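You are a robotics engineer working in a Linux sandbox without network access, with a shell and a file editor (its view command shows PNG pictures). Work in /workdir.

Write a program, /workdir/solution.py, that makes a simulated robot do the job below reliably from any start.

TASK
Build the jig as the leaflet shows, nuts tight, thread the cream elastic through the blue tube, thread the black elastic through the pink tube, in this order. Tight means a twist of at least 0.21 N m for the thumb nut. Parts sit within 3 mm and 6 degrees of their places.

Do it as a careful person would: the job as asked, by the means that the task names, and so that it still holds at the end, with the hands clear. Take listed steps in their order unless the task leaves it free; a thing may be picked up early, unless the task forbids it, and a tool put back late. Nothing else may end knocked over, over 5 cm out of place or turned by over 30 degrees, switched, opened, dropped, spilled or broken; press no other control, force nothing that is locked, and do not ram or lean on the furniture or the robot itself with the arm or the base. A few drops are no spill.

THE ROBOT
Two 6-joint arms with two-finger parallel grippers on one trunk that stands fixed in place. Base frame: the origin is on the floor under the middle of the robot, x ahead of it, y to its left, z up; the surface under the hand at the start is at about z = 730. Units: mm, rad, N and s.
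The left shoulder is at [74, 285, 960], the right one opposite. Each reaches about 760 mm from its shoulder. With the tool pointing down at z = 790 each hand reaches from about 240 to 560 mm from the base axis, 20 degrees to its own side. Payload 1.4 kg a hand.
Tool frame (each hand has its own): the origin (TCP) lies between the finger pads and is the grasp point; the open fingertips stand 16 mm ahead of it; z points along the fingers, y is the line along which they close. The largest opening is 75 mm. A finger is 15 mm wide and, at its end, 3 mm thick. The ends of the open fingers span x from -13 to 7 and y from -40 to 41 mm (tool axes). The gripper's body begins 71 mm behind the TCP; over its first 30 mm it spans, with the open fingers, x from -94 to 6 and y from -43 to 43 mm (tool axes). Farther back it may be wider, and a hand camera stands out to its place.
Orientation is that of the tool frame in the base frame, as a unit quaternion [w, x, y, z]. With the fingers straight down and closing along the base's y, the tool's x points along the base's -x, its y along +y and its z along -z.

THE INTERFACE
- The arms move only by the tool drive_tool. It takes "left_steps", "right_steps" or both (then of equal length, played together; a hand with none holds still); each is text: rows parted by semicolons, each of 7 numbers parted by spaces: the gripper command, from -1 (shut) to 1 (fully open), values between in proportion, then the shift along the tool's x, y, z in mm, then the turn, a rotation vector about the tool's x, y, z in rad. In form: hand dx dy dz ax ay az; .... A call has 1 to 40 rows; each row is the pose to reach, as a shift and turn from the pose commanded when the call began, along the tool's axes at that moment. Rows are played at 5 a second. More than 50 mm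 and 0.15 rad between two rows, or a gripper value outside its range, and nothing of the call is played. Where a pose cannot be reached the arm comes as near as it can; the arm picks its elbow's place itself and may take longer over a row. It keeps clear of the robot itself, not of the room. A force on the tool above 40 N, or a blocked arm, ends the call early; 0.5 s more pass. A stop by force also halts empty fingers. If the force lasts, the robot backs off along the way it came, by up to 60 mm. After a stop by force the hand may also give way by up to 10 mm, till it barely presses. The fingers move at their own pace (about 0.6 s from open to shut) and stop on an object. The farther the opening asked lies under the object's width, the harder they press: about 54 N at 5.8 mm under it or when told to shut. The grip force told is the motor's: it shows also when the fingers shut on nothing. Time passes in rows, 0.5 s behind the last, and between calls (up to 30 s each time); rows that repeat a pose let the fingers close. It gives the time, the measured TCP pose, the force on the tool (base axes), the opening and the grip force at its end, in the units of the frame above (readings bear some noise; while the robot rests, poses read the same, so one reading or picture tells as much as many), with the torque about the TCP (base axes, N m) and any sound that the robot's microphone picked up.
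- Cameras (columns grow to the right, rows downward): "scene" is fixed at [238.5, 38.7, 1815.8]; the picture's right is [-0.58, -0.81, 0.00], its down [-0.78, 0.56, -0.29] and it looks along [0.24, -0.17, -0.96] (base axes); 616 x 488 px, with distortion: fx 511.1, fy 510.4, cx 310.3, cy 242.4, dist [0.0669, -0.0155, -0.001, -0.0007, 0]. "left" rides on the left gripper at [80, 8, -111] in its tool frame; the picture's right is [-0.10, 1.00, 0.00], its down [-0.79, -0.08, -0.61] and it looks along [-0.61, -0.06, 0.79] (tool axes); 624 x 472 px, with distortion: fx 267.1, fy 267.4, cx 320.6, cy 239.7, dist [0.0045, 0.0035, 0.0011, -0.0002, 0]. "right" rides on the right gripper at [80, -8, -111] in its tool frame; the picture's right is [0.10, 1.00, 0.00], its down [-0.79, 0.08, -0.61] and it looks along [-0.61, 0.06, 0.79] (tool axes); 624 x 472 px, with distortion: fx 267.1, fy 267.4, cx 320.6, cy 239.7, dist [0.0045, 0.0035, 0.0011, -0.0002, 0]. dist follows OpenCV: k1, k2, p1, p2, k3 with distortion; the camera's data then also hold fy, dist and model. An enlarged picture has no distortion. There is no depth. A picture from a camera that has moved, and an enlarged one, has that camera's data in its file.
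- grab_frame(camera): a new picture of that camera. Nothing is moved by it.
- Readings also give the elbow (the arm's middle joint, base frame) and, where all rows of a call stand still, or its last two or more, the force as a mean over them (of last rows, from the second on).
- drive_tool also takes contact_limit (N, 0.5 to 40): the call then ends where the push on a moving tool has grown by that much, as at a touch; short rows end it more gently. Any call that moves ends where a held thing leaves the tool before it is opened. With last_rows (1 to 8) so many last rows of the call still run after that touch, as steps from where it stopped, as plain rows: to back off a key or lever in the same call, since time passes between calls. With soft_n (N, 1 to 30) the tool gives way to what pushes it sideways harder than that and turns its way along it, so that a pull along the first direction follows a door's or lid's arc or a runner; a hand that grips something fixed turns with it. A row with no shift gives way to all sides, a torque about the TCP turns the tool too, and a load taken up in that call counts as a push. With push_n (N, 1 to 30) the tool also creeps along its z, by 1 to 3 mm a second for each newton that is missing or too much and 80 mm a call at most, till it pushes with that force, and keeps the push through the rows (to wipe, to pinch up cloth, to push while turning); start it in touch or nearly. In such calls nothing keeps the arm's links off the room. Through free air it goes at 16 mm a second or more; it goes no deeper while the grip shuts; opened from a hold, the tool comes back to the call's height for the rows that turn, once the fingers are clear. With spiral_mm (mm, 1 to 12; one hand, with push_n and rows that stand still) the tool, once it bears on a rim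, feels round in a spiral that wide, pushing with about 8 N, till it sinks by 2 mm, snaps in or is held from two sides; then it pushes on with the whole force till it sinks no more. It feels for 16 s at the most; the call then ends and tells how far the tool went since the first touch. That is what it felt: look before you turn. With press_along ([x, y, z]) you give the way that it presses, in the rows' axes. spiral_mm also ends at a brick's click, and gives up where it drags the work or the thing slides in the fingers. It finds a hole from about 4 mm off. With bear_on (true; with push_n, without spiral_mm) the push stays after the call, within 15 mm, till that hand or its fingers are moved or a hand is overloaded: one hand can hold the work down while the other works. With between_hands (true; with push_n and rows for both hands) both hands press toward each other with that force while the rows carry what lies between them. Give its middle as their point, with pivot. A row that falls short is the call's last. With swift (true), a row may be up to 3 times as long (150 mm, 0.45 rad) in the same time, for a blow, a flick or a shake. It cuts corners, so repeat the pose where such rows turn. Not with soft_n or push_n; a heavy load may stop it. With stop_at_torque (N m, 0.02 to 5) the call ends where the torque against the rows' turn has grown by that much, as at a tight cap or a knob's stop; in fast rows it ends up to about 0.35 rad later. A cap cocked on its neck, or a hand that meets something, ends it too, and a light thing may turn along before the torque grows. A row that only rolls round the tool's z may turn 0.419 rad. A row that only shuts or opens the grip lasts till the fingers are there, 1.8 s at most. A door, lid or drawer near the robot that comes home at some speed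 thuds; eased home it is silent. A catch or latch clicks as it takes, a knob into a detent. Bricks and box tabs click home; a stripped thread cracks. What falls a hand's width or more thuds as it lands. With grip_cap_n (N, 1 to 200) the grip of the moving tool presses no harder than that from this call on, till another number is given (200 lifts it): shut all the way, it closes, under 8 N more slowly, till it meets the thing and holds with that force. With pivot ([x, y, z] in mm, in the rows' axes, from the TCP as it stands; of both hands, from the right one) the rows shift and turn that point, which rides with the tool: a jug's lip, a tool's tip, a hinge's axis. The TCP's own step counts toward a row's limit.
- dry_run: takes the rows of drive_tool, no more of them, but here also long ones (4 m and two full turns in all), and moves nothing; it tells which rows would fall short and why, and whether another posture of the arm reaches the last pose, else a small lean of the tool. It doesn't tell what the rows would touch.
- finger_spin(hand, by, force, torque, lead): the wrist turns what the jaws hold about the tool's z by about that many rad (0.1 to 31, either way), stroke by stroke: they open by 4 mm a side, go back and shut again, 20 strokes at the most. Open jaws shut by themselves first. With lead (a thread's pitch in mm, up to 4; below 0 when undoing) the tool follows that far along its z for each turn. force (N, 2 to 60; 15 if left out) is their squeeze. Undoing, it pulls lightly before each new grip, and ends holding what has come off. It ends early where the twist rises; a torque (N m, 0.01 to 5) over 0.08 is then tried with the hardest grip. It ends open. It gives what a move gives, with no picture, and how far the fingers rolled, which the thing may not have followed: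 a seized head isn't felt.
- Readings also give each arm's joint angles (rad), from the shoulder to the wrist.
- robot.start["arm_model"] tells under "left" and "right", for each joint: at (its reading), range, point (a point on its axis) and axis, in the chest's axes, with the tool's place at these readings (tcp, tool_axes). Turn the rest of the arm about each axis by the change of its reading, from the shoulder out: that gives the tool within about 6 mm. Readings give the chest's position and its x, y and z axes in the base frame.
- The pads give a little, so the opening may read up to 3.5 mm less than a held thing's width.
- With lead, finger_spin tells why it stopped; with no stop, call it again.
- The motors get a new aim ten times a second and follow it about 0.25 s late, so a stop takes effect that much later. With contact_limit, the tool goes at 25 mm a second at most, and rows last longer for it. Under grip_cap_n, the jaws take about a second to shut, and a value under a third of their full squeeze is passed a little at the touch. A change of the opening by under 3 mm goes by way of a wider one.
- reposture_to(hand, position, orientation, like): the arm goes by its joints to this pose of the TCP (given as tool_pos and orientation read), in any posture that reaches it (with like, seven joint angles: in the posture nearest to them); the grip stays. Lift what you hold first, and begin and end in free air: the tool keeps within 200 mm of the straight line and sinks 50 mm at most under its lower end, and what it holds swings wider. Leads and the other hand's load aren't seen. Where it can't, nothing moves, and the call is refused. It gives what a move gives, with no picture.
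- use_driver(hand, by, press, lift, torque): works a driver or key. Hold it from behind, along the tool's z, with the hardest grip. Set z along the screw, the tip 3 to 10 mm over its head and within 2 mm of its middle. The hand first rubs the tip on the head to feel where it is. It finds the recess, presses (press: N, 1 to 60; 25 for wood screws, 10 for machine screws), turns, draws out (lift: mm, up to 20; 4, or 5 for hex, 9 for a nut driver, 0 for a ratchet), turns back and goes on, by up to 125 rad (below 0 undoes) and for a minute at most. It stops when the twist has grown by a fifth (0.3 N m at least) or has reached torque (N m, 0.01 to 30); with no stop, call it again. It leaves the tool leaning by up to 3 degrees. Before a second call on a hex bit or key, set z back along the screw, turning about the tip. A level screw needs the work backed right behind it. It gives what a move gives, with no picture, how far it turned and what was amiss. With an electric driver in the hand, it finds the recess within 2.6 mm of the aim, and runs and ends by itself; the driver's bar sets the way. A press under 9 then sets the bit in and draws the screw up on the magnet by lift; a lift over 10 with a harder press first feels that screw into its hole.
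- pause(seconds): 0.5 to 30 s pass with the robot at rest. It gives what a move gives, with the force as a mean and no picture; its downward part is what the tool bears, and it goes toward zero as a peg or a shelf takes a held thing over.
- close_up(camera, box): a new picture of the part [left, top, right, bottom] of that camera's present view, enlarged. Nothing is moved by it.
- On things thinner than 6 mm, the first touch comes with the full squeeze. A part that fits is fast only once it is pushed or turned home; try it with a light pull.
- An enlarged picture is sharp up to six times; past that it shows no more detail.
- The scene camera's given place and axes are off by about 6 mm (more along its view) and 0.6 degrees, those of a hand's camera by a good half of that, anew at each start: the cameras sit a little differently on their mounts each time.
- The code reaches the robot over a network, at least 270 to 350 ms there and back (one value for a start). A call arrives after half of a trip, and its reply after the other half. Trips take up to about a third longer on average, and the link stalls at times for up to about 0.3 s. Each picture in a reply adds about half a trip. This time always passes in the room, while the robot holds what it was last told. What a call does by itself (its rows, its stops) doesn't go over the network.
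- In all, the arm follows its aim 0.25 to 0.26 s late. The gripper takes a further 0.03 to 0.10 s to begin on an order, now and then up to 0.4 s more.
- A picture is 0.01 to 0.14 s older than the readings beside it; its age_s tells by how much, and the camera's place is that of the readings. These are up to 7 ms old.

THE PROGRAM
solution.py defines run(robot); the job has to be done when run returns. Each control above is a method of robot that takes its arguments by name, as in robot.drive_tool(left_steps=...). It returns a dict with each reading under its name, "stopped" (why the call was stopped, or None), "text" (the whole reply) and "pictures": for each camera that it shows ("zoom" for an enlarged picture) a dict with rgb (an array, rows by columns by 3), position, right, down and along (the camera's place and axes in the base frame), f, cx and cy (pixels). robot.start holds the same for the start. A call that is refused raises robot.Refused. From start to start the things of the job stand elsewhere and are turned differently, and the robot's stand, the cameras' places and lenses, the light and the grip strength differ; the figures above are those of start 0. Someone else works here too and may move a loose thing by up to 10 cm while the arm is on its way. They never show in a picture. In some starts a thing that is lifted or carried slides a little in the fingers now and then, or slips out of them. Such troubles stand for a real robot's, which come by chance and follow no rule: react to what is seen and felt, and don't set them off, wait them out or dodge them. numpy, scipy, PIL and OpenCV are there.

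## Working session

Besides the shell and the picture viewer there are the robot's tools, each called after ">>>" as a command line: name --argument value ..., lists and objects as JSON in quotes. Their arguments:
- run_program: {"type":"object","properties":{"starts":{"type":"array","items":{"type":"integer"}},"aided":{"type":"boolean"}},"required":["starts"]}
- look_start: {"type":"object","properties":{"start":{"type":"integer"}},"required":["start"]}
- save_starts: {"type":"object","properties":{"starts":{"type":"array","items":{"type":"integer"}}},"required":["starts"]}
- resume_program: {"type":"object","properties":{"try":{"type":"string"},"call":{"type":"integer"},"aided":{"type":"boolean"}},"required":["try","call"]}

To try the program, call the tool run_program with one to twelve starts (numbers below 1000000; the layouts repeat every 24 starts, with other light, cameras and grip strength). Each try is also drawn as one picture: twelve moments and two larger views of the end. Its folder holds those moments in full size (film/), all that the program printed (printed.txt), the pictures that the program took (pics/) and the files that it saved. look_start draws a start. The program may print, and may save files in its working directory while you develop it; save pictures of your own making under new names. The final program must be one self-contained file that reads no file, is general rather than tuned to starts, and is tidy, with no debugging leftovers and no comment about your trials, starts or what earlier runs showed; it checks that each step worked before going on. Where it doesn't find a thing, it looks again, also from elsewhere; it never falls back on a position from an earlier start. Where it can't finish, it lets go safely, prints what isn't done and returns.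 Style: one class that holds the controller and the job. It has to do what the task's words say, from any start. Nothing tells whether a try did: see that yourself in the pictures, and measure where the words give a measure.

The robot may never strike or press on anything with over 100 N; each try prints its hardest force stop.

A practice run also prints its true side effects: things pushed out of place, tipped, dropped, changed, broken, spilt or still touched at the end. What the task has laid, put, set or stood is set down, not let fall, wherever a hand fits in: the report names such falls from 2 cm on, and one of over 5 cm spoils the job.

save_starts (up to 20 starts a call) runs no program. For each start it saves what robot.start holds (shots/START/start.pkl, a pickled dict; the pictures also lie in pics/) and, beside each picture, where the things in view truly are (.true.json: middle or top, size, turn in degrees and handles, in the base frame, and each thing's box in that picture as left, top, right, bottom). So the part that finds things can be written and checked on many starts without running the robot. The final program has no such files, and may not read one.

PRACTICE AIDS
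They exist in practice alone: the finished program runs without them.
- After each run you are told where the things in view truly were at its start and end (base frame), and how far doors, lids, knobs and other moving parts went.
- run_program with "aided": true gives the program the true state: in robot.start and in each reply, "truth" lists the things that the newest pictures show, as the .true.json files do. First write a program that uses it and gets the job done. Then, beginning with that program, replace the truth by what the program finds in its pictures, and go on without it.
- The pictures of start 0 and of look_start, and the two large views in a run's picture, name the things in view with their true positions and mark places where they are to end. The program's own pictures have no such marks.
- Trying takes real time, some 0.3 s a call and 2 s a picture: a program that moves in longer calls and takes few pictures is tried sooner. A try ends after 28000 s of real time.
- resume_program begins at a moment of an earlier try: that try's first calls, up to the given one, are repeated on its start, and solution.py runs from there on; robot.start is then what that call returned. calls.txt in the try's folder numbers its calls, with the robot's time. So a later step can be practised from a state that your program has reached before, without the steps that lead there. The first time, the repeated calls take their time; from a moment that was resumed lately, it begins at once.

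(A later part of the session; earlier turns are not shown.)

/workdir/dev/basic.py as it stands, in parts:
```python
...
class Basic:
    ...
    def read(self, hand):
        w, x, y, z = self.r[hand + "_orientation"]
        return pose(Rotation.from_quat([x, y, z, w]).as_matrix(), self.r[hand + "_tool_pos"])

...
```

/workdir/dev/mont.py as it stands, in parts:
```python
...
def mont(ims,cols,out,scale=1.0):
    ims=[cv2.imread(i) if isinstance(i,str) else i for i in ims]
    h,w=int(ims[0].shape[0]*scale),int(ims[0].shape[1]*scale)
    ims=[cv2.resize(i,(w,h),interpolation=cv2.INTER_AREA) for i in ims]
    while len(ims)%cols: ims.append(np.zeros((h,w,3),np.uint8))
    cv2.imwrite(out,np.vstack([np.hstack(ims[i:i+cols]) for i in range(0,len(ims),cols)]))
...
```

```bash
cd /workdir; cat dev/vision.py dev/calib.py
```

```text
# ---------------------------------------------------------------- pictures and model fitting

def ramp(x, lo, hi):
    return np.clip((x - lo) / (hi - lo), 0, 1)


def twist(d):
    return pose(rot(d[3:]), d[:3])


def untwist(T):
    return np.r_[T[:3, 3], rotvec(T[:3, :3])]


def camera_pose(picture):
    u, _, vt = np.linalg.svd(np.array([picture["right"], picture["down"], picture["along"]]).T)
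    return pose(u @ vt, picture["position"])


class View:
    """One undistorted picture of a hand camera. cam is the camera's pose in the base frame."""

    def __init__(self, picture, hand, joints, opening, mount, cam, table=None):
        self.rgb, self.f = picture["rgb"], picture["f"]
        self.centre = np.array([picture["cx"], picture["cy"]])
        self.size = np.array(self.rgb.shape[1::-1])
        self.hand, self.joints, self.cam, self.mount = hand, joints, cam, mount
        self.soft = float(np.clip(self.f / 900, 0.6, 1.3))
        self.log = np.log(cv2.GaussianBlur(self.rgb.astype(np.float32), (0, 0), self.soft) + 10)
        self.own = np.zeros(self.rgb.shape[:2], np.uint8)
        for hull in gripper_hulls(opening):
            uv = np.clip(self.pixels(apply(inv(mount), hull)), -2e4, 2e4)
            cv2.fillConvexPoly(self.own, cv2.convexHull(uv.astype(np.int32)), 1)
        self.own = cv2.dilate(self.own, np.ones((2 * int(self.f / 150) + 3,) * 2, np.uint8))
        self.table = self.table_tint() if table is None else table
        self.maps = {}

    @property
    def tool(self):
        return self.cam @ inv(self.mount)

    def pixels(self, in_camera):
        return self.centre + self.f * in_camera[..., :2] / np.maximum(in_camera[..., 2:], 1.0)

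    def project(self, points):
        return self.pixels(apply(inv(self.cam), points))

    def rays(self, uv):
        d = (np.asarray(uv, float) - self.centre) / self.f
        return np.concatenate([d, np.ones_like(d[..., :1])], -1) @ self.cam[:3, :3].T

    def on_level(self, uv, z):
        d = self.rays(uv)
        return self.cam[:3, 3] + d * ((z - self.cam[2, 3]) / np.minimum(d[..., 2:], -1e-3))

    def open_at(self, uv, border=3):
        inside = ((uv >= border) & (uv < self.size - 1 - border)).all(-1)
        return inside & (self.at(self.own, uv) == 0)

    def at(self, image, uv):
        ij = np.clip(np.rint(uv), 0, self.size - 1).astype(int)
        return image[ij[..., 1], ij[..., 0]]

    def table_tint(self):
        """The green table top's colour, as log ratios of red and blue to green."""
        tint = (self.log[..., [0, 2]] - self.log[..., 1:2])[self.own == 0]
        green = (tint[:, 0] < -0.03) & (tint[:, 0] > -0.4) & (tint[:, 1] < -0.08) & (tint.sum(1) < -0.2)
        return np.median(tint[green], 0) if green.sum() > 500 else np.array([-0.11, -0.21])

    def colour(self, name):
        """How much (0 to 1) each pixel looks like that colour, judged against the table's."""
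        if name not in self.maps:
            a = self.log[..., 0] - self.log[..., 1] - self.table[0]
            b = self.log[..., 2] - self.log[..., 1] - self.table[1]
            self.maps[name] = {
                "table": lambda: ramp(np.hypot(a, b), 0.13, 0.06),
                "blue": lambda: ramp(b - a, 0.3, 0.75) * ramp(-a, 0.05, 0.25),
                "pink": lambda: ramp(a, 0.2, 0.5) * ramp(b, 0.1, 0.3),
                "red": lambda: ramp(a, 0.45, 0.9) * ramp(a - b, 0.4, 0.7) * ramp(b, -0.15, 0.05),
                "yellow": lambda: ramp(-b, 0.25, 0.65) * ramp(-b - a, -0.12, 0.12),
                "wood": lambda: ramp(a, 0.18, 0.3) * ramp(-b, -0.05, 0.05) * ramp(a + b, -0.12, 0.05),
                "grey": lambda: ramp(a + b, 0.07, 0.17) * ramp(a, 0.27, 0.2) * ramp(a, -0.1, -0.03),
            }[name]().astype(np.float32)
        return self.maps[name]

    def field(self):
        """Edge directions as a complex field at twice their angle, of length 1 on clear edges."""
        if "field" not in self.maps:
            gx, gy = (cv2.Sobel(self.log, cv2.CV_32F, i, 1 - i) / 8 for i in (1, 0))
            total = (gx * gx + gy * gy).sum(2) + (0.025 / self.soft) ** 2
            pair = np.dstack([(gx * gx - gy * gy).sum(2) / total, 2 * (gx * gy).sum(2) / total])
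            pair[self.own > 0] = 0
            self.maps["field"] = cv2.GaussianBlur(pair, (0, 0), 1.2 * self.soft).view(np.complex64)[..., 0]
        return self.maps["field"]

    def edges_near(self, image, uv, normal, reach, least):
        """Offset along each normal of the likeliest edge within reach, and whether there is one."""
        gap = max(0.5, reach / 16)
        s = np.arange(-int(reach / gap) - 3, int(reach / gap) + 4) * gap
        side = normal[:, ::-1] * [-1, 1]
        profile = 0
        for k in (-1.5, 0, 1.5):
            grid = (uv[:, None] + s[:, None] * normal[:, None] + k * self.soft * side[:, None]).astype(np.float32)
            profile = profile + cv2.remap(image, grid[..., 0], grid[..., 1], cv2.INTER_LINEAR,
                                          borderMode=cv2.BORDER_REPLICATE) / 3
        drop = (profile[:, :-2] - profile[:, 2:]) * self.soft / min(2 * gap, 2.5 * self.soft)
        g, s = (np.linalg.norm(drop, axis=2) if drop.ndim == 3 else drop), s[1:-1]
        peak = (g[:, 1:-1] >= g[:, 2:]) & (g[:, 1:-1] > g[:, :-2]) & (g[:, 1:-1] > least)
        merit = peak * np.minimum(g[:, 1:-1], 6 * least) * np.exp(-(s[1:-1] / reach) ** 2)
        row, i = np.arange(len(uv)), merit.argmax(1) + 1
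        before, top, after = g[row, i - 1], g[row, i], g[row, i + 1]
        fine = np.clip(0.5 * (before - after) / np.minimum(before - 2 * top + after, -1e-9), -0.5, 0.5)
        return s[i] + gap * fine, merit.max(1) > 0


class Fit:
    """A shape's pose from its edges. score: share of the visible edge samples that were matched."""

    def __init__(self, T, score=0.0, count=0, cover=0.0, information=None):
        self.T, self.score, self.count, self.cover, self.information = T, score, count, cover, information


def visible_edges(view, shape, T, others=()):
    """Edge samples (shape's frame), their pixels and outward normals, which are outline, share seen."""
    local = inv(view.cam) @ T
    eye = inv(local)[:3, 3]
    lines = shape.lines[~shape.hides(shape.lines[:, :3], eye, 0.3)]
    outline = shape.outline(eye)
    if len(shape.hulls) > 1:
        outline = outline[(np.abs(outline[:, 5]) > 0.5) | (outline[:, 2] > STUD_TOP - 2)]
        outline = outline[~shape.hides(outline[:, :3], eye, 0.5)]
    edges = np.vstack([lines, outline])
    near = apply(local, edges[:, :3])
    uv = view.pixels(near)
    along = view.pixels(apply(local, edges[:, :3] + edges[:, 3:] * 0.1)) - uv
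    length = np.linalg.norm(along, axis=1)
    normal = along[:, ::-1] * [1, -1] / np.maximum(length, 1e-9)[:, None]
    usable = length * near[:, 2] > 0.02 * view.f
    seen = usable & view.open_at(uv) & (near[:, 2] > 20)
    for other, place in others:
        back = inv(place)
        seen &= ~other.hides(apply(back @ T, edges[:, :3]), apply(back, view.cam[:3, 3]), -0.7)
    is_outline = np.arange(len(edges)) >= len(lines)
    return edges[seen, :3], uv[seen], normal[seen], is_outline[seen], seen.sum() / max(usable.sum(), 1)


def refine(views, shape, T, sigma, reach, others=()):
    """Fit the pose, within sigma (mm and rad, the shape's axes) of T; reach (mm) bounds the edge search."""
    start, prior = T, 1 / np.square(sigma)
    fit = Fit(T)
    for stage in range(7):
        span = reach * 0.62 ** stage
        matched, count, cover = [], 0, 0.0
        for view in views:
            P, uv, normal, is_outline, seen = visible_edges(view, shape, T, others)
            if len(P) < 6:
                continue
            scale = view.f / np.median(apply(inv(view.cam) @ T, P)[:, 2])
            loose = np.where(is_outline & (shape.colour in ("blue", "pink")), max(1.2 * scale, 1.0), 0.0)
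            pixels = max(span * scale, 2.5 * view.soft)
            offset, found = view.edges_near(view.log, uv, normal, pixels, 0.016)
            if shape.colour and is_outline.any():
                offset[is_outline], found[is_outline] = view.edges_near(
                    view.colour(shape.colour), uv[is_outline], normal[is_outline], pixels + 2 * loose.max(), 0.05)
            noise = np.maximum(max(0.7 * view.soft, 0.2 * scale), loose)
            matched.append((view, P[found], (uv + offset[:, None] * normal)[found], normal[found], noise[found],
                            np.maximum(noise[found], pixels / 4)))
            count, cover = count + len(P), max(cover, seen)
        if not matched:
            return Fit(T)
        for _ in range(3):
            H, g, hits = np.zeros((6, 6)), np.zeros(6), 0
            for view, P, target, normal, noise, width in matched:
                local = inv(view.cam) @ T
                X = apply(local, P)
                r = ((view.pixels(X) - target) * normal).sum(1)
                pull = np.column_stack([normal, -(normal * X[:, :2]).sum(1) / X[:, 2]]) * view.f / X[:, 2:]
                pull = pull @ local[:3, :3]
                J = np.hstack([pull, np.cross(P, pull)])
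                w = 1 / (1 + (r / width) ** 2) ** 2 / (4 * noise ** 2)
                H, g, hits = H + (J.T * w) @ J, g + J.T @ (w * r), hits + (np.abs(r) < 1.5 * noise).sum()
            T = T @ twist(-np.linalg.solve(H + np.diag(prior), g + prior * untwist(inv(start) @ T)))
        fit = Fit(T, hits / count, count, cover, H)
    return fit


def best_shift(view, shape, T, reach, others=(), level=False):
    """Slide the shape over the picture by up to reach (mm) to where edges agree best: merit, pose."""
    P, uv, normal, _, _ = visible_edges(view, shape, T, others)
    if len(P) < 6:
        return 0.0, T
    middle = apply(T, P.mean(0))
    depth = apply(inv(view.cam), middle)[2]
    n = int(min(reach * view.f / depth, 120)) + 1
    field = np.pad(view.field(), n)
    total = np.zeros((2 * n + 1,) * 2, np.complex64)
    weights = ((normal[:, 0] - 1j * normal[:, 1]) ** 2).astype(np.complex64)
    for (u, v), w in zip(np.rint(uv).astype(int), weights):
        total += w * field[v:v + 2 * n + 1, u:u + 2 * n + 1]
    v, u = np.unravel_index(total.real.argmax(), total.shape)
    goal = view.project(middle) + [u - n, v - n]
    moved = view.on_level(goal, middle[2]) if level else view.cam[:3, 3] + depth * view.rays(goal)
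    return total.real.max() / len(P), pose(T[:3, :3], T[:3, 3] + moved - middle)


def colour_share(view, shape, T, name, others=()):
    """Mean of a colour map a little inside the shape's outline, and a little outside it."""
    corners = np.vstack(shape.hulls) if shape.hulls else shape.lines[:, :3]
    ring = cv2.convexHull(view.project(apply(T, corners)).astype(np.float32))
    inside = np.zeros_like(view.own)
    cv2.fillConvexPoly(inside, np.clip(ring, -2e4, 2e4).astype(np.int32), 1)
    n = max(1, int(1.5 * view.f / np.linalg.norm(T[:3, 3] - view.cam[:3, 3])))
    grow = [cv2.dilate(inside, np.ones((2 * k + 1,) * 2, np.uint8)) for k in (n + 1, 2 * n + 3)]
    core = cv2.erode(inside, np.ones((2 * n + 1,) * 2, np.uint8))
    image = view.log[..., 1] if name == "light" else view.colour(name)
    return [float(image[m].mean()) if m.any() else 0.0
            for m in ((core > 0) & (view.own == 0), (grow[1] > grow[0]) & (view.own == 0))]


def find_base(view, guess, doubt, others=()):
    """The base's pose in this view; doubt (0 to 1) tells how rough the guess is."""
    shape, loose = SHAPES["base"], [15] * 3 + [0.06] * 3
    if doubt < 0.1:
        fit = refine([view], shape, guess, [3] * 3 + [0.008] * 3, 4, others)
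        if fit.score > 0.62:
            return fit
    toward = guess[:3, 3] - view.cam[:3, 3]
    tries = [best_shift(view, shape, pose(guess[:3, :3] @ rz(turn), guess[:3, 3] + far * toward),
                        12 + 35 * doubt, others)
             for turn in ((0, -0.06, 0.06) if doubt > 0.5 else (0,))
             for far in ((0, -0.04, 0.04, -0.08, 0.08) if doubt > 0.5 else (0, -0.03, 0.03))]
    best = Fit(guess)
    for _, T in sorted(tries, key=lambda t: -t[0])[:5]:
        for reach in (8, 4, 2):
            fit = refine([view], shape, T, loose, reach, others)
            T = fit.T
        best = max(best, fit, key=lambda f: f.score)
        if best.score > 0.7:
            break
    return best


# ---------------------------------------------------------------- self-calibration

class Calibration:
    """Kalman filter over each arm's joint offsets, sag and camera mount, and the jig base's place.

    The base stands level on the table, so every sight of it tells how the camera truly lies.
    """

    FIRST = {"right": 0, "left": 15}
    SPREAD = np.r_[np.radians([1.2, 1.2, 1.2, 3.0, 2.0, 4.0]), np.radians([0.5, 0.5, 0.3]),
                   [3.5] * 3, np.radians([0.35] * 3)]
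    PLAY = np.radians([0.15, 0.15, 0.15, 0.25, 0.25, 0.3])

    def __init__(self, mounts):
        self.given = mounts
        self.x = np.zeros(33)
        self.P = np.diag(np.r_[self.SPREAD, self.SPREAD, 1e3, 1e3, 3.0] ** 2)

    def offsets(self, hand, q, x=None):
        x = (self.x if x is None else x)[self.FIRST[hand]:]
        hand_arm = np.cos(q[1] + q[2] + q[3] - np.pi / 2) * np.sin(q[4])
        fore_arm = 0.7 * np.cos(q[1] + q[2] - np.pi / 2 - FORE_BEND) + 0.3 * hand_arm
        return x[:6] + np.r_[0, x[6:9] * [0.9 * np.sin(q[1]) + 0.6 * fore_arm, fore_arm, hand_arm], 0, 0]

    def tool(self, hand, q, x=None):
        """The true tool pose at these joint readings."""
        return forward(hand, q + self.offsets(hand, q, x))

    def readings(self, hand, T):
        """The joint readings at which the tool truly has this pose, or None."""
        q = inverse(hand, T)
        return None if q is None else q - self.offsets(hand, q - self.offsets(hand, q))

    def mount(self, hand, x=None):
        x = (self.x if x is None else x)[self.FIRST[hand]:]
        return pose(rot(x[12:15]) @ self.given[hand][:3, :3], self.given[hand][:3, 3] + x[9:12])

    def camera(self, hand, q, x=None):
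        return self.tool(hand, q, x) @ self.mount(hand, x)

    def base(self, x=None):
        x = self.x if x is None else x
        return pose(rz(x[32]), [x[30], x[31], TABLE])

    def set_base(self, T, spread=30.0):
        self.x[30:] = T[0, 3], T[1, 3], np.arctan2(T[1, 0], T[0, 0])
        self.P[30:, :], self.P[:, 30:] = 0, 0
        self.P[30:, 30:] = np.diag([spread, spread, spread / 100]) ** 2

    def update(self, hand, misfit, noise, gate):
        """Take in one observation, unless it lies more than gate standard deviations off."""
        x, first = self.x.copy(), self.FIRST[hand]
        for _ in range(3):
            r, J = misfit(x), np.zeros((len(noise), 33))
            for i in [*range(first, first + 15), 30, 31, 32]:
                J[:, i] = (misfit(x + 1e-4 * np.eye(33)[i]) - r) / 1e-4
            spin = J[:, first:first + 6] * self.PLAY
            S = J @ self.P @ J.T + noise + spin @ spin.T
            surprise = r + J @ (self.x - x)
            K = self.P @ J.T @ np.linalg.inv(S)
            x = self.x - K @ surprise
        distance = np.sqrt(surprise @ np.linalg.solve(S, surprise))
        if distance < gate:
            self.x, self.P = x, self.P - K @ S @ K.T
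        return distance

    def see_base(self, view, fit):
        seen = inv(view.cam) @ fit.T
        noise = np.linalg.inv(fit.information / 4 + 1e-4 * np.eye(6))
        noise += np.diag([0.3] * 3 + [0.001] * 3) ** 2
        return self.update(
            view.hand, lambda x: untwist(inv(seen) @ inv(self.camera(view.hand, view.joints, x)) @ self.base(x)),
            noise, 7.0)

    def see_point(self, hand, in_camera, in_tool, spread):
        return self.update(hand, lambda x: apply(self.mount(hand, x), in_camera) - in_tool,
                           np.eye(3) * spread ** 2, 5.0)
```

```bash
cd /workdir; cat dev/basic.py dev/load.py dev/e5.py dev/mont.py
```

```text
import pickle, sys, time
np.set_printoptions(precision=3, suppress=True, linewidth=170)


class Basic:
    def __init__(self, robot):
        sys.stdout = open("log.txt", "w", buffering=1)
        self.robot = robot
        self.r = robot.start
        self.cmd = {h: self.read(h) for h in SIDE}
        self.grip = {h: 1.0 for h in SIDE}
        self.shots = []

    def read(self, hand):
        w, x, y, z = self.r[hand + "_orientation"]
        return pose(Rotation.from_quat([x, y, z, w]).as_matrix(), self.r[hand + "_tool_pos"])

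    def joints(self, hand):
        return np.delete(self.r[hand + "_joint angles"], 2)

    def play(self, hand, poses, grip=None, **kw):
        if grip is not None:
            self.grip[hand] = grip
        for i in range(0, len(poses), 40):
            back = inv(self.cmd[hand])
            rows = []
            for T in poses[i:i + 40]:
                D = back @ T
                rows.append(" ".join("%.4f" % v for v in [self.grip[hand], *D[:3, 3], *rotvec(D[:3, :3])]))
            self.r = self.robot.drive_tool(**{hand + "_steps": ";".join(rows)}, **kw)
            self.cmd[hand] = poses[i:i + 40][-1]
            self.odd()
            if self.r["stopped"]:
                print("STOPPED", self.r["stopped"])
                self.cmd[hand] = self.read(hand)
                break

    def odd(self):
        for l in self.r["text"].split("\n"):
            if not l.startswith(("left_", "right_", "chest", "clock")) and "joints allow" not in l: print("   TEXT:", l)

    def line(self, hand, T, step=40, hold=1, **kw):
        A = self.cmd[hand]
        v = rotvec(A[:3, :3].T @ T[:3, :3])
        n = int(max(np.linalg.norm(T[:3, 3] - A[:3, 3]) / step, np.linalg.norm(v) / 0.14)) + 1
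        self.play(hand, [pose(A[:3, :3] @ rot(v * t), A[:3, 3] + t * (T[:3, 3] - A[:3, 3])) for t in np.arange(1, n + 1) / n] + [T] * hold, **kw)

    def swing(self, hand, T, hold=1, **kw):
        a, b = inverse(hand, self.cmd[hand]), inverse(hand, T)
        for n in range(1, 200):
            P = [forward(hand, a + (b - a) * t) for t in np.arange(n + 1) / n]
            D = [inv(x) @ y for x, y in zip(P, P[1:])]
            if all(np.linalg.norm(d[:3, 3]) < 48 and np.linalg.norm(rotvec(d[:3, :3])) < 0.145 for d in D):
                break
        self.play(hand, P[1:] + [T] * hold, **kw)

    def snap(self, cam, box=None, tag=""):
        r = self.robot.grab_frame(camera=cam) if box is None else self.robot.close_up(camera=cam, box=[int(b) for b in box])
        p = r["pictures"][cam if box is None else "zoom"]
        self.shots.append(dict(pic=p, cam=cam, tag=tag, box=box, read={k: v for k, v in self.r.items() if k not in ("pictures", "text")},
                               cmd=dict(self.cmd), truth=r.get("truth")))
        return p

    def save(self):
        pickle.dump(self.shots, open("shots.pkl", "wb"))

    def truth(self, name, r=None):
        return [t for t in (r or self.robot.start)["truth"] if t["name"] == name]


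def project(p, X):
    d = np.asarray(X, float) - p["position"]
    z = d @ p["along"]
    return np.stack([p["cx"] + p["f"] * (d @ p["right"]) / z, p["cy"] + p["f"] * (d @ p["down"]) / z], -1)


def look_pose(hand, target, side, tilt, dist, lean=0.0):
    R = hand_frame(side, tilt) @ rx(lean)
    cam = np.array([80, -8 * SIDE[hand], -111.0])
    return pose(R, target - R @ (cam + dist * unit([-0.225, 0.02 * SIDE[hand], 1.087])))
import sys,pickle,time,glob
sys.path.insert(0,'/workdir/dev')
from mont import mont
for _f in ('kin','shapes','vision','calib'): exec(compile(open(f'/workdir/dev/{_f}.py').read(),_f+'.py','exec'))
import os
if os.path.exists('/workdir/dev/detect.py'): exec(compile(open('/workdir/dev/detect.py').read(),'detect.py','exec'))
np.set_printoptions(precision=2,suppress=True,linewidth=170)
def rd(r,h):
    w,x,y,z=r[h+'_orientation']; return pose(Rotation.from_quat([x,y,z,w]).as_matrix(),r[h+'_tool_pos'])
def mounts(d):
    _s=pickle.load(open('/workdir/shots/%s/start.pkl'%d.split('start')[-1],'rb'))
    return {h:inv(rd(_s,h))@camera_pose(_s['pictures'][h]) for h in SIDE}
def loadcal(d):
    cal=Calibration(mounts(d)); cal.x,cal.P=pickle.load(open(d+'/cal.pkl','rb')); return cal
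def mkview(s,cal,table=None):
    h=s['cam']; q=inverse(h,camera_pose(s['pic'])@inv(cal.given[h]))
    return View(s['pic'],h,q,s['read'][h+'_width'],cal.mount(h),cal.camera(h,q),table)
def overlay(v,items,own=True):
    im=v.rgb[...,::-1].copy()
    if own: cv2.drawContours(im,cv2.findContours(v.own,cv2.RETR_LIST,cv2.CHAIN_APPROX_NONE)[0],-1,(255,0,255),1)
    for sh,T in items:
        for u in visible_edges(v,sh,T)[1]: cv2.circle(im,tuple((u*16).astype(int)),12,(0,0,255) if sh.colour=='yellow' else (0,255,255),-1,cv2.LINE_AA,4)
    return im
def truthT(t): return pose(rz(np.radians(t['yaw'])),[*t['centre'][:2],730 if t['name']=='jig base' else t['centre'][2]])

def run(robot):
    b = Basic(robot)
    FULL = [0, 0, 624, 472]
    def at(h, az, r, z, side, tilt):
        az = np.radians(az) * SIDE[h]
        return pose(hand_frame(az + np.radians(side) * SIDE[h], np.radians(tilt)), shoulder(h) * [1, 1, 0] + r * heading(az) + [0, 0, z])
    def go(h, T, **kw):
        if slack(h, T) < 0.03: print("no", h, T[:3, 3], slack(h, T)); return False
        b.swing(h, T, hold=2, **kw); return True
    X = np.array(b.truth("jig base")[0]["centre"]); X[2] = 765
    def calib(h, views):
        s = shoulder(h); rad = np.arctan2(X[1] - s[1], X[0] - s[0])
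        for side, tilt, lean, dist in views:
            k = SIDE[h]
            T = look_pose(h, X, rad + k * np.radians(side), np.radians(tilt), dist, k * lean)
            if go(h, T): b.snap(h, [170, 0, 470, 227], tag="cal")
    go("left", at("left", 0, 260, 990, 180, 0))
    b.snap("left", [220, 160, 420, 311], tag="tips")
    b.grip["left"] = -1
    for a in [(-20, 260, 990, 180, 0), (25, 260, 990, 180, 0), (25, 430, 960, 180, -5)]:
        if go("left", at("left", *a)): b.snap("left", FULL, tag="survey")
    calib("left", [(180, -40, 0, 330), (130, -25, -.5, 320), (230, -25, .5, 320), (180, -50, .35, 320)])
    go("left", at("left", -25, 260, 990, 180, 0))
    go("right", at("right", -30, 300, 980, 180, 0))
    b.snap("right", [220, 160, 420, 311], tag="tips")
    b.grip["right"] = -1
    for a in [(-30, 280, 990, 180, 0), (-25, 470, 950, 180, -8), (5, 480, 950, 180, -8), (25, 280, 990, 180, 0)]:
        if go("right", at("right", *a)): b.snap("right", FULL, tag="survey")
    calib("right", [(180, -45, 0, 320), (100, -10, -.45, 300), (100, 25, -.35, 300), (180, -22, 0, 300), (260, -10, .45, 300), (260, 25, .35, 300)])
    b.save()
import sys,cv2,numpy as np
def mont(ims,cols,out,scale=1.0):
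    ims=[cv2.imread(i) if isinstance(i,str) else i for i in ims]
    h,w=int(ims[0].shape[0]*scale),int(ims[0].shape[1]*scale)
    ims=[cv2.resize(i,(w,h),interpolation=cv2.INTER_AREA) for i in ims]
    while len(ims)%cols: ims.append(np.zeros((h,w,3),np.uint8))
    cv2.imwrite(out,np.vstack([np.hstack(ims[i:i+cols]) for i in range(0,len(ims),cols)]))
if __name__=='__main__':
    mont(sys.argv[3:],int(sys.argv[1]),'/workdir/tmp/m.png',float(sys.argv[2]))
```

View /workdir/start0/pics/000_scene.png

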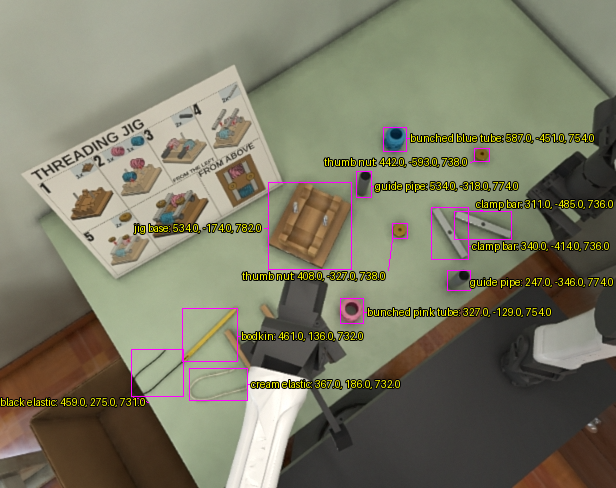

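```bash
cd /workdir; cat > tmp/a.py <<'E'
exec(open('/workdir/dev/load.py').read())
import json
for s in range(12):
    seen={}
    for f in glob.glob(f'shots/{s}/pics/*.true.json')+glob.glob(f'shots/{s}/*.true.json'):
        j=json.load(open(f))
        L=j if isinstance(j,list) else j.get('things',j)
        for t in L:
            seen[(t['name'],tuple(np.round(t['centre'])))]=t
    print('start',s)
    for k in sorted(seen):
        t=seen[k]; print('   ',t['name'],[int(x) for x in t['centre']],[int(x) for x in t['size']],t.get('yaw'),t.get('tilt'),end=';')
    print()
E
python3 tmp/a.py | cut -c1-1300 | sed 's/bunched //g; s/ \+/ /g'
```

```text
Traceback (most recent call last):
  File "/workdir/tmp/a.py", line 9, in <module>
    seen[(t['name'],tuple(np.round(t['centre'])))]=t
                                   ~^^^^^^^^^^
KeyError: 'centre'
```

```bash
cd /workdir; ls shots/0 shots/0/*; python3 -c "
import json,glob
f=glob.glob('shots/0/**/*.true.json',recursive=True)[0]
print(f); print(open(f).read()[:900])"; grep -o '"name": "[a-z ]*"' -h shots/0/pics/*scene.true.json | sort | uniq -c; ls runs/009_start0; cat runs/009_start0/log.txt | head
```

```text
shots/0/start.pkl

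shots/0:
pics
start.pkl

shots/0/pics:
000_left.json
000_left.png
000_left.true.json
000_right.json
000_right.png
000_right.true.json
000_scene.json
000_scene.png
000_scene.true.json
shots/0/pics/000_scene.true.json
{"time_s": 0.0, "things": [{"name": "jig base", "centre": [534.0, -174.0, 782.0], "size": [130.0, 160.0, 104.0], "yaw": -151.0, "tilt": 0, "foot_top_z": [730.0, 834.0], "box": [268, 182, 351, 269]}, {"name": "bunched blue tube", "centre": [587.0, -451.0, 754.0], "size": [45.0, 45.0, 48.0], "yaw": -43.0, "tilt": 0, "foot_top_z": [730.0, 778.0], "box": [383, 127, 406, 151]}, {"name": "guide pipe", "centre": [247.0, -346.0, 774.0], "size": [25.0, 25.0, 88.0], "yaw": -130.0, "tilt": 0, "foot_top_z": [730.0, 818.0], "box": [447, 270, 470, 290]}, {"name": "clamp bar", "centre": [340.0, -414.0, 736.0], "size": [16.0, 125.0, 12.0], "yaw": -99.0, "tilt": 0, "foot_top_z": [730.0, 742.0], "box": [431, 207, 468, 259]}, {"name": "bunched pink tube", "centre": [327.0, -129.0, 754.0], "size": [45.0, 45.0, 48.0], "yaw": -94.0, "tilt": 0, "foot_top_z": [730.0, 778.0], "box": [340, 298, 363, 323]}, {"name
      1 "name": "black elastic"
      1 "name": "blue tube"
      2 "name": "bodkin"
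      1 "name": "bunched blue tube"
      1 "name": "bunched pink tube"
      2 "name": "clamp bar"
      1 "name": "cream elastic"
      2 "name": "guide pipe"
      1 "name": "jig base"
      1 "name": "pink tube"
      2 "name": "thumb nut"
cal.pkl
calls.txt
film
film.png
log.txt
pics
printed.txt
shots.pkl
solution.py
no right [ 485.965 -498.631  950.   ] -1.0
no right [ 538.173 -258.165  950.   ] -1.0
```

```bash
cd /workdir; cat > tmp/a.py <<'E'
import json,glob
for s in range(12):
    seen={}
    for f in glob.glob(f'shots/{s}/pics/*.true.json'):
        for t in json.load(open(f))['things']:
            if 'centre' in t: seen[(t['name'],tuple(t['centre']))]=t
    print('S',s,end=': ')
    for k in sorted(seen):
        t=seen[k]; n=t['name'].replace('bunched ','').replace('guide ','').replace('clamp ','').replace('thumb ','').replace('jig ','')
        print(n,*[int(x) for x in t['centre'][:2]],*( ['y%d'%t['yaw']] if n in('base','bar','bodkin','leaflet') else []),*(['t%d z%d'%(t['tilt'],t['centre'][2])] if t.get('tilt') else []),end='; ')
    print()
print([t for t in json.load(open('shots/0/pics/000_scene.true.json'))['things'] if t['name'] in('blue tube','pink tube','bodkin','black elastic')])
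E
python3 tmp/a.py; ls shots/*/pics/*scene.png | head -3; python3 dev/mont.py 4 0.62 $(for i in 0 1 2 3 4 5 6 7 8 9 10 11; do echo shots/$i/pics/000_scene.png; done)
```

```text
S 0: black elastic 459 275; bodkin 303 64 y-108; bodkin 461 136 y-80; blue tube 587 -451; pink tube 327 -129; bar 311 -485 y121; bar 340 -414 y-99; cream elastic 367 186; pipe 247 -346; pipe 534 -318; base 534 -174 y-151; nut 408 -327; nut 442 -593; 
S 1: black elastic 600 189; bodkin 410 115 y-85; bodkin 559 56 y-98; blue tube 399 -437; pink tube 432 -343; bar 594 -488 y-68; bar 705 -375 y-150; cream elastic 421 253; pipe 417 -574; pipe 517 -313; base 516 -152 y83; nut 608 -302; nut 682 -133; 
S 2: black elastic 484 213; bodkin 372 106 y-104; bodkin 474 75 y-85 t8 z743; blue tube 548 -446; pink tube 555 -328; bar 386 -441 y-171; bar 442 -289 y127; cream elastic 427 233; pipe 348 -274; pipe 470 -403; base 571 -138 y11; nut 323 -65; nut 371 -594; 
S 3: black elastic 536 233; bodkin 395 86 y-95; bodkin 590 106 y-57; blue tube 362 -124; pink tube 374 -339; bar 379 -566 y-37; bar 538 -296 y-80; cream elastic 431 220; pipe 342 -444; pipe 664 -516; base 548 -140 y-90; nut 350 -261; nut 683 -263; 
S 4: black elastic 518 236; bodkin 334 157 y-87 t6 z740; bodkin 491 99 y-92; blue tube 299 -341; pink tube 352 -594; bar 277 -170 y169; bar 565 -412 y90; cream elastic 347 293; pipe 272 -268; pipe 446 -338; base 542 -175 y-105; nut 377 -87; nut 710 -283; 
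S 5: black elastic 514 168; bodkin 367 47 y-87; bodkin 501 30 y-88; blue tube 574 -617; pink tube 692 -494; bar 272 -274 y-1; bar 398 -519 y-58; cream elastic 385 185; pipe 469 -359; pipe 694 -333; base 427 -220 y-75; nut 309 -404; nut 365 -403; 
S 6: black elastic 547 167; bodkin 529 30 y-88; bodkin 566 134 y-93 t21 z735; blue tube 448 -480; pink tube 662 -80; bar 507 -582 y-43; bar 651 -371 y164; cream elastic 576 260; pipe 384 -570; pipe 393 -257; base 513 -216 y-84; nut 427 -332; nut 650 -265; 
S 7: black elastic 595 190; bodkin 347 51 y-101; bodkin 532 67 y-108; blue tube 330 -195; pink tube 626 -422; bar 353 -554 y73; bar 642 -302 y159; cream elastic 397 180; pipe 292 -472; pipe 579 -303; base 510 -168 y-173; kettle lid -135 -771; nut 451 -420; nut 697 -421; 
S 8: black elastic 649 171; bodkin 410 90 y-110; blue tube 437 -118; pink tube 441 -300; bar 413 -497 y120; bar 582 -588 y117; cream elastic 478 211; pipe 367 -331; pipe 628 -408; base 614 -125 y-104; kettle -114 -720; kettle base -82 -720; nut 506 -404; nut 529 -474; 
S 9: black elastic 533 224; bodkin 434 119 y-80 t8 z743; bodkin 565 88 y-68; blue tube 586 -386; pink tube 365 -208; bar 389 -423 y-167; bar 619 -501 y108; cream elastic 432 257; pipe 436 -277; pipe 621 -288; base 541 -177 y92; nut 390 -144; nut 534 -304; 
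S 10: black elastic 462 290; bodkin 358 96 y-100; bodkin 471 153 y-78 t6 z740; blue tube 491 -453; pink tube 513 -273; bar 351 -500 y85; bar 598 -539 y74; cream elastic 406 227; pipe 403 -605; pipe 612 -376; base 551 -114 y78; nut 374 -273; nut 387 -393; 
S 11: black elastic 605 254; bodkin 436 80 y-87; bodkin 553 127 y-97; blue tube 527 -422; pink tube 381 -331; bar 378 -515 y29; bar 652 -423 y-89; cream elastic 451 217; pipe 609 -337; pipe 687 -293; base 512 -167 y-169; nut 487 -522; nut 547 -306; 
[{'name': 'blue tube', 'top': [587.0, -451.0, 754.0], 'size': [21.0, 21.0], 'yaw': -43.0}, {'name': 'black elastic', 'centre': [459.0, 275.0, 731.0], 'corners': [[447.0, 211.0, 732.0], [488.0, 229.0, 731.0], [467.0, 320.0, 730.0], [442.0, 317.0, 731.0]], 'top_z': 733.0, 'box': [131, 349, 183, 396]}, {'name': 'pink tube', 'top': [327.0, -129.0, 754.0], 'size': [21.0, 21.0], 'yaw': -94.0}, {'name': 'bodkin', 'centre': [303.0, 64.0, 732.0], 'size': [150.0, 8.0, 5.0], 'yaw': -108.0, 'tilt': 0, 'foot_top_z': [730.0, 735.0]}, {'name': 'bodkin', 'centre': [461.0, 136.0, 732.0], 'size': [150.0, 8.0, 5.0], 'yaw': -80.0, 'tilt': 0, 'foot_top_z': [730.0, 735.0], 'box': [182, 308, 237, 361]}]
shots/0/pics/000_scene.png
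shots/1/pics/000_scene.png
shots/10/pics/000_scene.png
```

View /workdir/tmp/m.png

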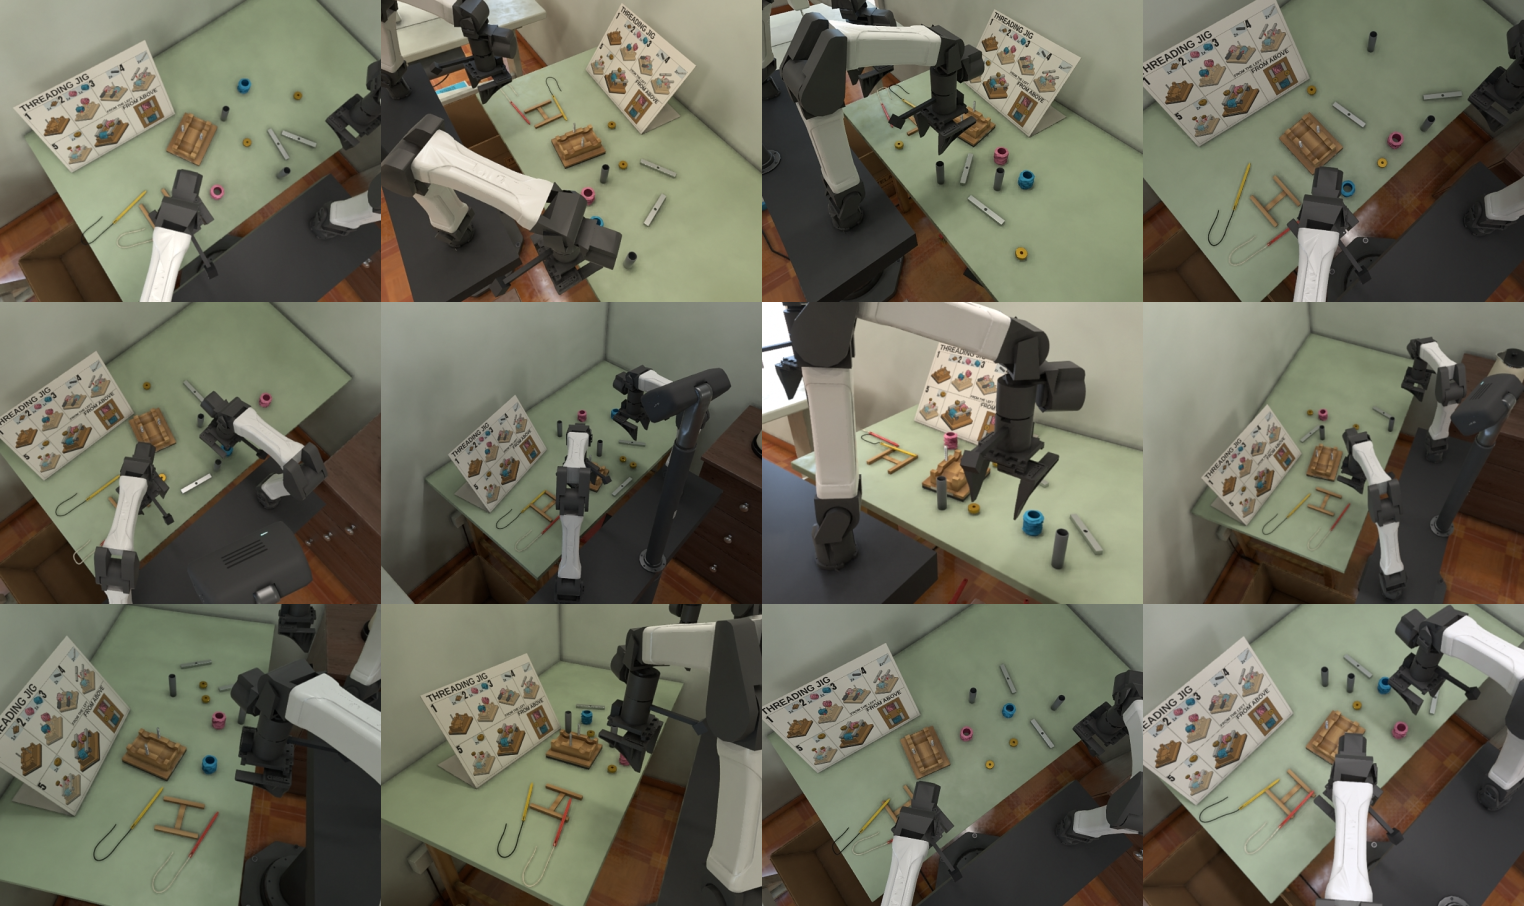

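```bash
cd /workdir; cat > tmp/a.py <<'E'
exec(open('/workdir/dev/load.py').read())
for d in sorted(glob.glob('runs/00[2-8]*')):
    try: S=pickle.load(open(d+'/shots.pkl','rb'))
    except Exception as e: print(d,'-'); continue
    print(d,[(i,s['cam'][0],s['tag']) for i,s in enumerate(S)])
E
python3 tmp/a.py | cut -c1-900; ls tmp | head -50; cat dev/e4.py | head -40
```

```text
runs/002_start10 -
runs/003_start10 -
runs/004_start10 -
runs/005_start10 [(0, 'r', ''), (1, 'r', ''), (2, 'r', ''), (3, 'r', ''), (4, 'r', ''), (5, 'r', ''), (6, 'r', ''), (7, 'r', ''), (8, 'r', ''), (9, 'r', ''), (10, 'r', ''), (11, 'r', ''), (12, 'r', ''), (13, 'r', ''), (14, 'r', ''), (15, 'r', ''), (16, 'r', ''), (17, 'r', ''), (18, 'r', ''), (19, 'r', ''), (20, 'r', ''), (21, 'r', ''), (22, 'r', ''), (23, 'r', ''), (24, 'r', ''), (25, 'r', ''), (26, 'r', ''), (27, 'r', '')]
runs/006_start10 [(0, 's', 'grip'), (1, 'r', 'fingers'), (2, 's', 'grip'), (3, 'r', 'fingers'), (4, 's', 'grip'), (5, 'r', 'fingers'), (6, 's', 'grip'), (7, 'r', 'fingers'), (8, 'r', 'thumb nut'), (9, 'r', 'bunched pink tube'), (10, 'r', 'bunched blue tube'), (11, 'r', 'guide pipe'), (12, 'r', 'clamp bar')]
runs/007_start10 [(0, 'r', ''), (1, 'r', ''), (2, 'r', ''), (3, 's', ''), (4, 'r', ''), (5, 'r', '')]
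runs/008_start3 [(0, 'l', 'bodkin'), (1, 'l', 'eye'), (2, 'l', 'bodkin'), (3, 'l', 'eye'), (4, 'r', 'base'), (5, 'r', 'nut')]
a.py
ba.py
cal10.pkl
calfit.py
g.py
k.py
m.png
m0.png
m1.png
m2.png
obs.pkl
t1.py
t2.py
t3.py
trk.py

def run(robot):
    b = Basic(robot)
    h = "right"
    def view(h, name, X, side, tilt, dist, half):
        s = shoulder(h); rad = np.arctan2(X[1] - s[1], X[0] - s[0])
        T = look_pose(h, X, rad + np.radians(side), np.radians(tilt), dist, 0)
        print(name, slack(h, T), T[:3, 3])
        if slack(h, T) < 0.03: return
        up = b.cmd[h].copy(); up[2, 3] = max(up[2, 3], 900)
        if b.cmd[h][2, 3] < 899: b.line(h, up, hold=0)
        up = T.copy(); up[2, 3] = max(up[2, 3], 900); b.swing(h, up, hold=0); b.line(h, T, hold=2)
        b.snap(h, [320 - half * 1.32, 110 - half, 320 + half * 1.32, 110 + half], tag=name)
    for t in b.truth("bodkin"):
        X = np.array(t["centre"]); d = heading(np.radians(t["yaw"]))
        view("left", "bodkin", X, 180, -10 if X[0] < 500 else -30, 240, 75)
        view("left", "eye", X - 70 * d, 180, -20 if X[0] < 500 else -30, 220, 35)
    b.swing("left", pose(hand_frame(np.radians(200)), [300, 400, 980]))
    X = np.array(b.truth("jig base")[0]["centre"]); X[2] = 750
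    view(h, "base", X, 180, -50, 330, 90)
    X = [np.array(t["centre"]) for t in b.truth("thumb nut") if t["centre"][0] > 600][0]
    view(h, "nut", X, 180, -62, 230, 40)
    b.line(h, pose(b.cmd[h][:3, :3], b.cmd[h][:3, 3] + [0, 0, 80]))
    rng = np.random.default_rng(0); log = []
    for T in [pose(hand_frame(np.radians(200)), [430, -160, 900]), pose(hand_frame(np.radians(110), 0.6), [430, -160, 900])]:
        b.swing(h, T, hold=3); q0 = inverse(h, T); q = q0.copy(); log.append((q.copy(), inverse(h, b.read(h))))
        d = np.ones(6)
        for k in range(36):
            d = np.where(rng.random(6) < .2, -d, d); d = np.where(np.abs(q - q0) > .05, -np.sign(q - q0), d)
            if k % 6 != 5: q = q + d * rng.choice([.002, .004, .01, .025], 6)
            b.line(h, forward(h, q), hold=1)
            log.append((q.copy(), inverse(h, b.read(h))))
    pickle.dump(log, open("fric.pkl", "wb"))
    b.save()
```

```bash
cd /workdir; cat > tmp/a.py <<'E'
exec(open('/workdir/dev/load.py').read())
S=pickle.load(open('runs/006_start10/shots.pkl','rb'))
mont([S[i]['pic']['rgb'][...,::-1] for i in (0,2,4,6,1,7)],3,'tmp/m.png',0.8)
E
python3 tmp/a.py; python3 dev/mont.py 3 0.8 $(ls shots/*/pics/000_scene.png | head -0) 2>/dev/null; python3 tmp/a.py
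```

```text
(no output)
```

View /workdir/tmp/m.png

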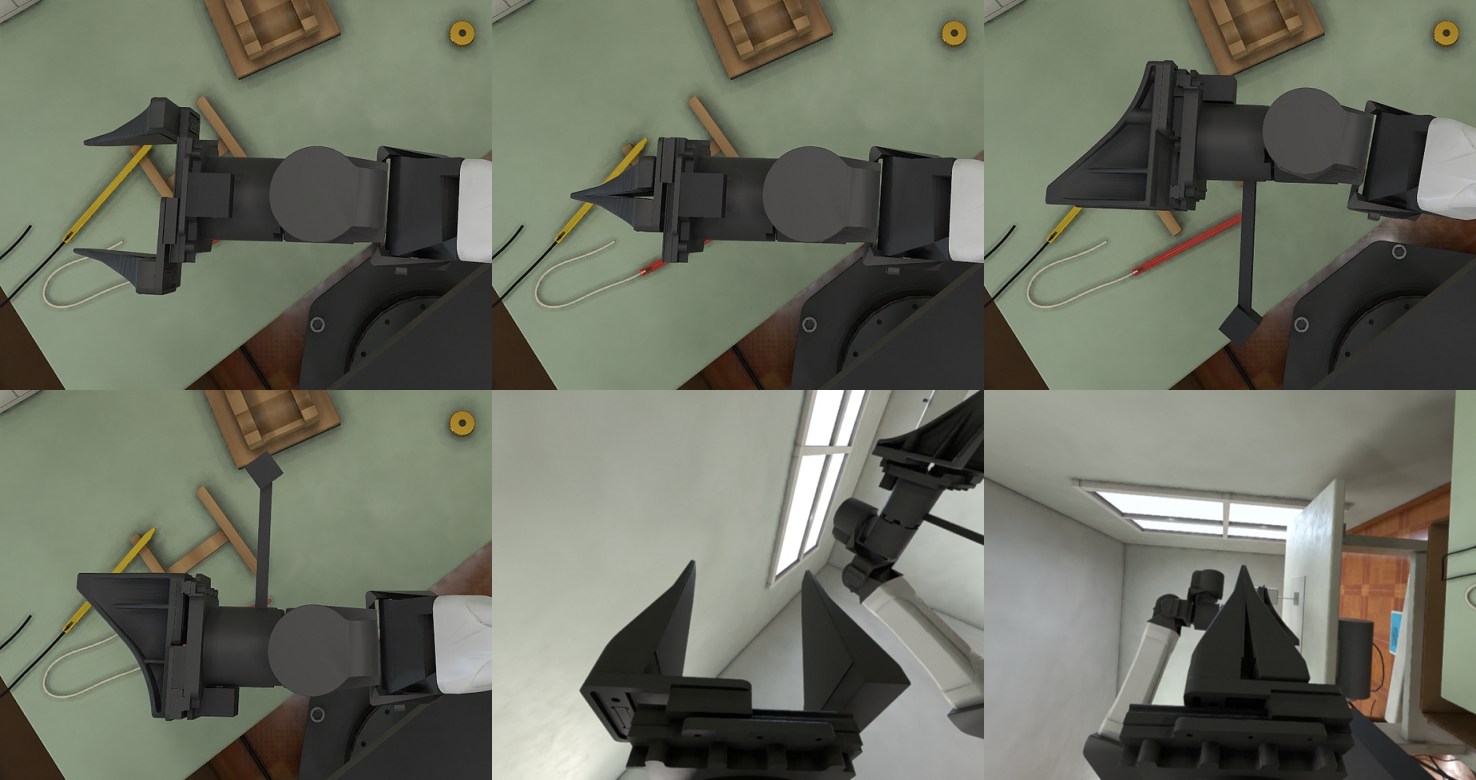

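```bash
cd /workdir; cat > tmp/a.py <<'E'
exec(open('/workdir/dev/load.py').read())
ims=[]
for s in (0,2,4,6):
    S=pickle.load(open(f'runs/009_start{s}/shots.pkl','rb'))
    if s==0: print([(i,x['cam'][0],x['tag']) for i,x in enumerate(S)]); print(S[0]['read']); print({k:v for k,v in S[0]['pic'].items() if k!='rgb'})
    ims+=[x['pic']['rgb'][...,::-1] for x in S if x['cam']=='right' and x['tag'] in('survey','tips')]
mont(ims[:3]+ims[6:9],3,'tmp/m.png',0.8)
E
python3 tmp/a.py | cut -c1-1500
```

```text
[(0, 'l', 'tips'), (1, 'l', 'survey'), (2, 'l', 'survey'), (3, 'l', 'survey'), (4, 'l', 'cal'), (5, 'l', 'cal'), (6, 'l', 'cal'), (7, 'l', 'cal'), (8, 'r', 'tips'), (9, 'r', 'survey'), (10, 'r', 'survey'), (11, 'r', 'cal'), (12, 'r', 'cal'), (13, 'r', 'cal'), (14, 'r', 'cal'), (15, 'r', 'cal'), (16, 'r', 'cal')]
{'stopped': None, 'clock': 2.6, 'left_tool_pos': [322.3, 302.5, 987.1], 'left_orientation': [-0.006, -0.002, 1.0, 0.006], 'left_contact_force': [1.7, -0.4, 0.4], 'left_mean force': [2.05, 0.1, 0.7], 'left_moment': [0.03, 0.06, 0.05], 'left_width': 74.8, 'left_grasp_force': 0.0, 'left_joint angles': [-0.002, 0.141, 0.0, 1.648, 1.365, 1.583, 0.002], 'left_elbow': [117.8, 300.9, 1219.0], 'right_tool_pos': [198.8, -520.2, 961.0], 'right_orientation': [-0.001, 0.005, 1.0, -0.007], 'right_contact_force': [0.4, 0.9, 0.9], 'right_mean force': [0.04, 0.21, 0.0], 'right_moment': [0.03, 0.0, -0.02], 'right_width': 75.0, 'right_grasp_force': 0.1, 'right_joint angles': [-0.873, 0.051, 0.0, 1.85, 1.232, 1.581, -0.862], 'right_elbow': [79.3, -326.5, 1222.8], "left joints allow a turn about the tool's z of": [2.094, -2.094], 'chest position': [0.1, -0.1, 960.1], 'chest axes': [[1.0, 0.0, 0.0], [0.0, 1.0, 0.0], [0.0, 0.0, 1.0]], 'truth': [{'name': 'jig base', 'centre': [534.0, -174.0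, 782.0], 'size': [130.0, 160.0, 104.0], 'yaw': -151.0, 'tilt': 0, 'foot_top_z': [730.0, 834.0]}, {'name': 'bunched blue tube', 'centre': [587.0, -451.0, 754.0], 'size': [45.0, 45.0, 48.0], 'yaw': -43.0, 'tilt': 0, 'foot_top_z': [730.0, 778.0]}, {'name': 'guide pipe', 'centre': [247.0, -346.0, 774.0], 'size': [25.0, 25.0, 88.0], 'yaw': -130.0, 'tilt': 0, 'foot_top_z': [730.0, 818.0]}, {'name': 'clamp bar', 'centre': [340.0, -414.0, 736.0], 'size': [16.0, 125.0, 12.0], 'yaw': -99.0, 'tilt': 0, 'foot_top_z': [730.0,
{'position': array([ 243.4,  308.9, 1099.5]), 'right': array([0.09, 1.  , 0.01]), 'down': array([ 0.8 , -0.08,  0.6 ]), 'along': array([ 0.6 , -0.05, -0.8 ]), 'f': 834.0, 'cx': 313.6, 'cy': 248.8, 'age_s': 0.04}
```

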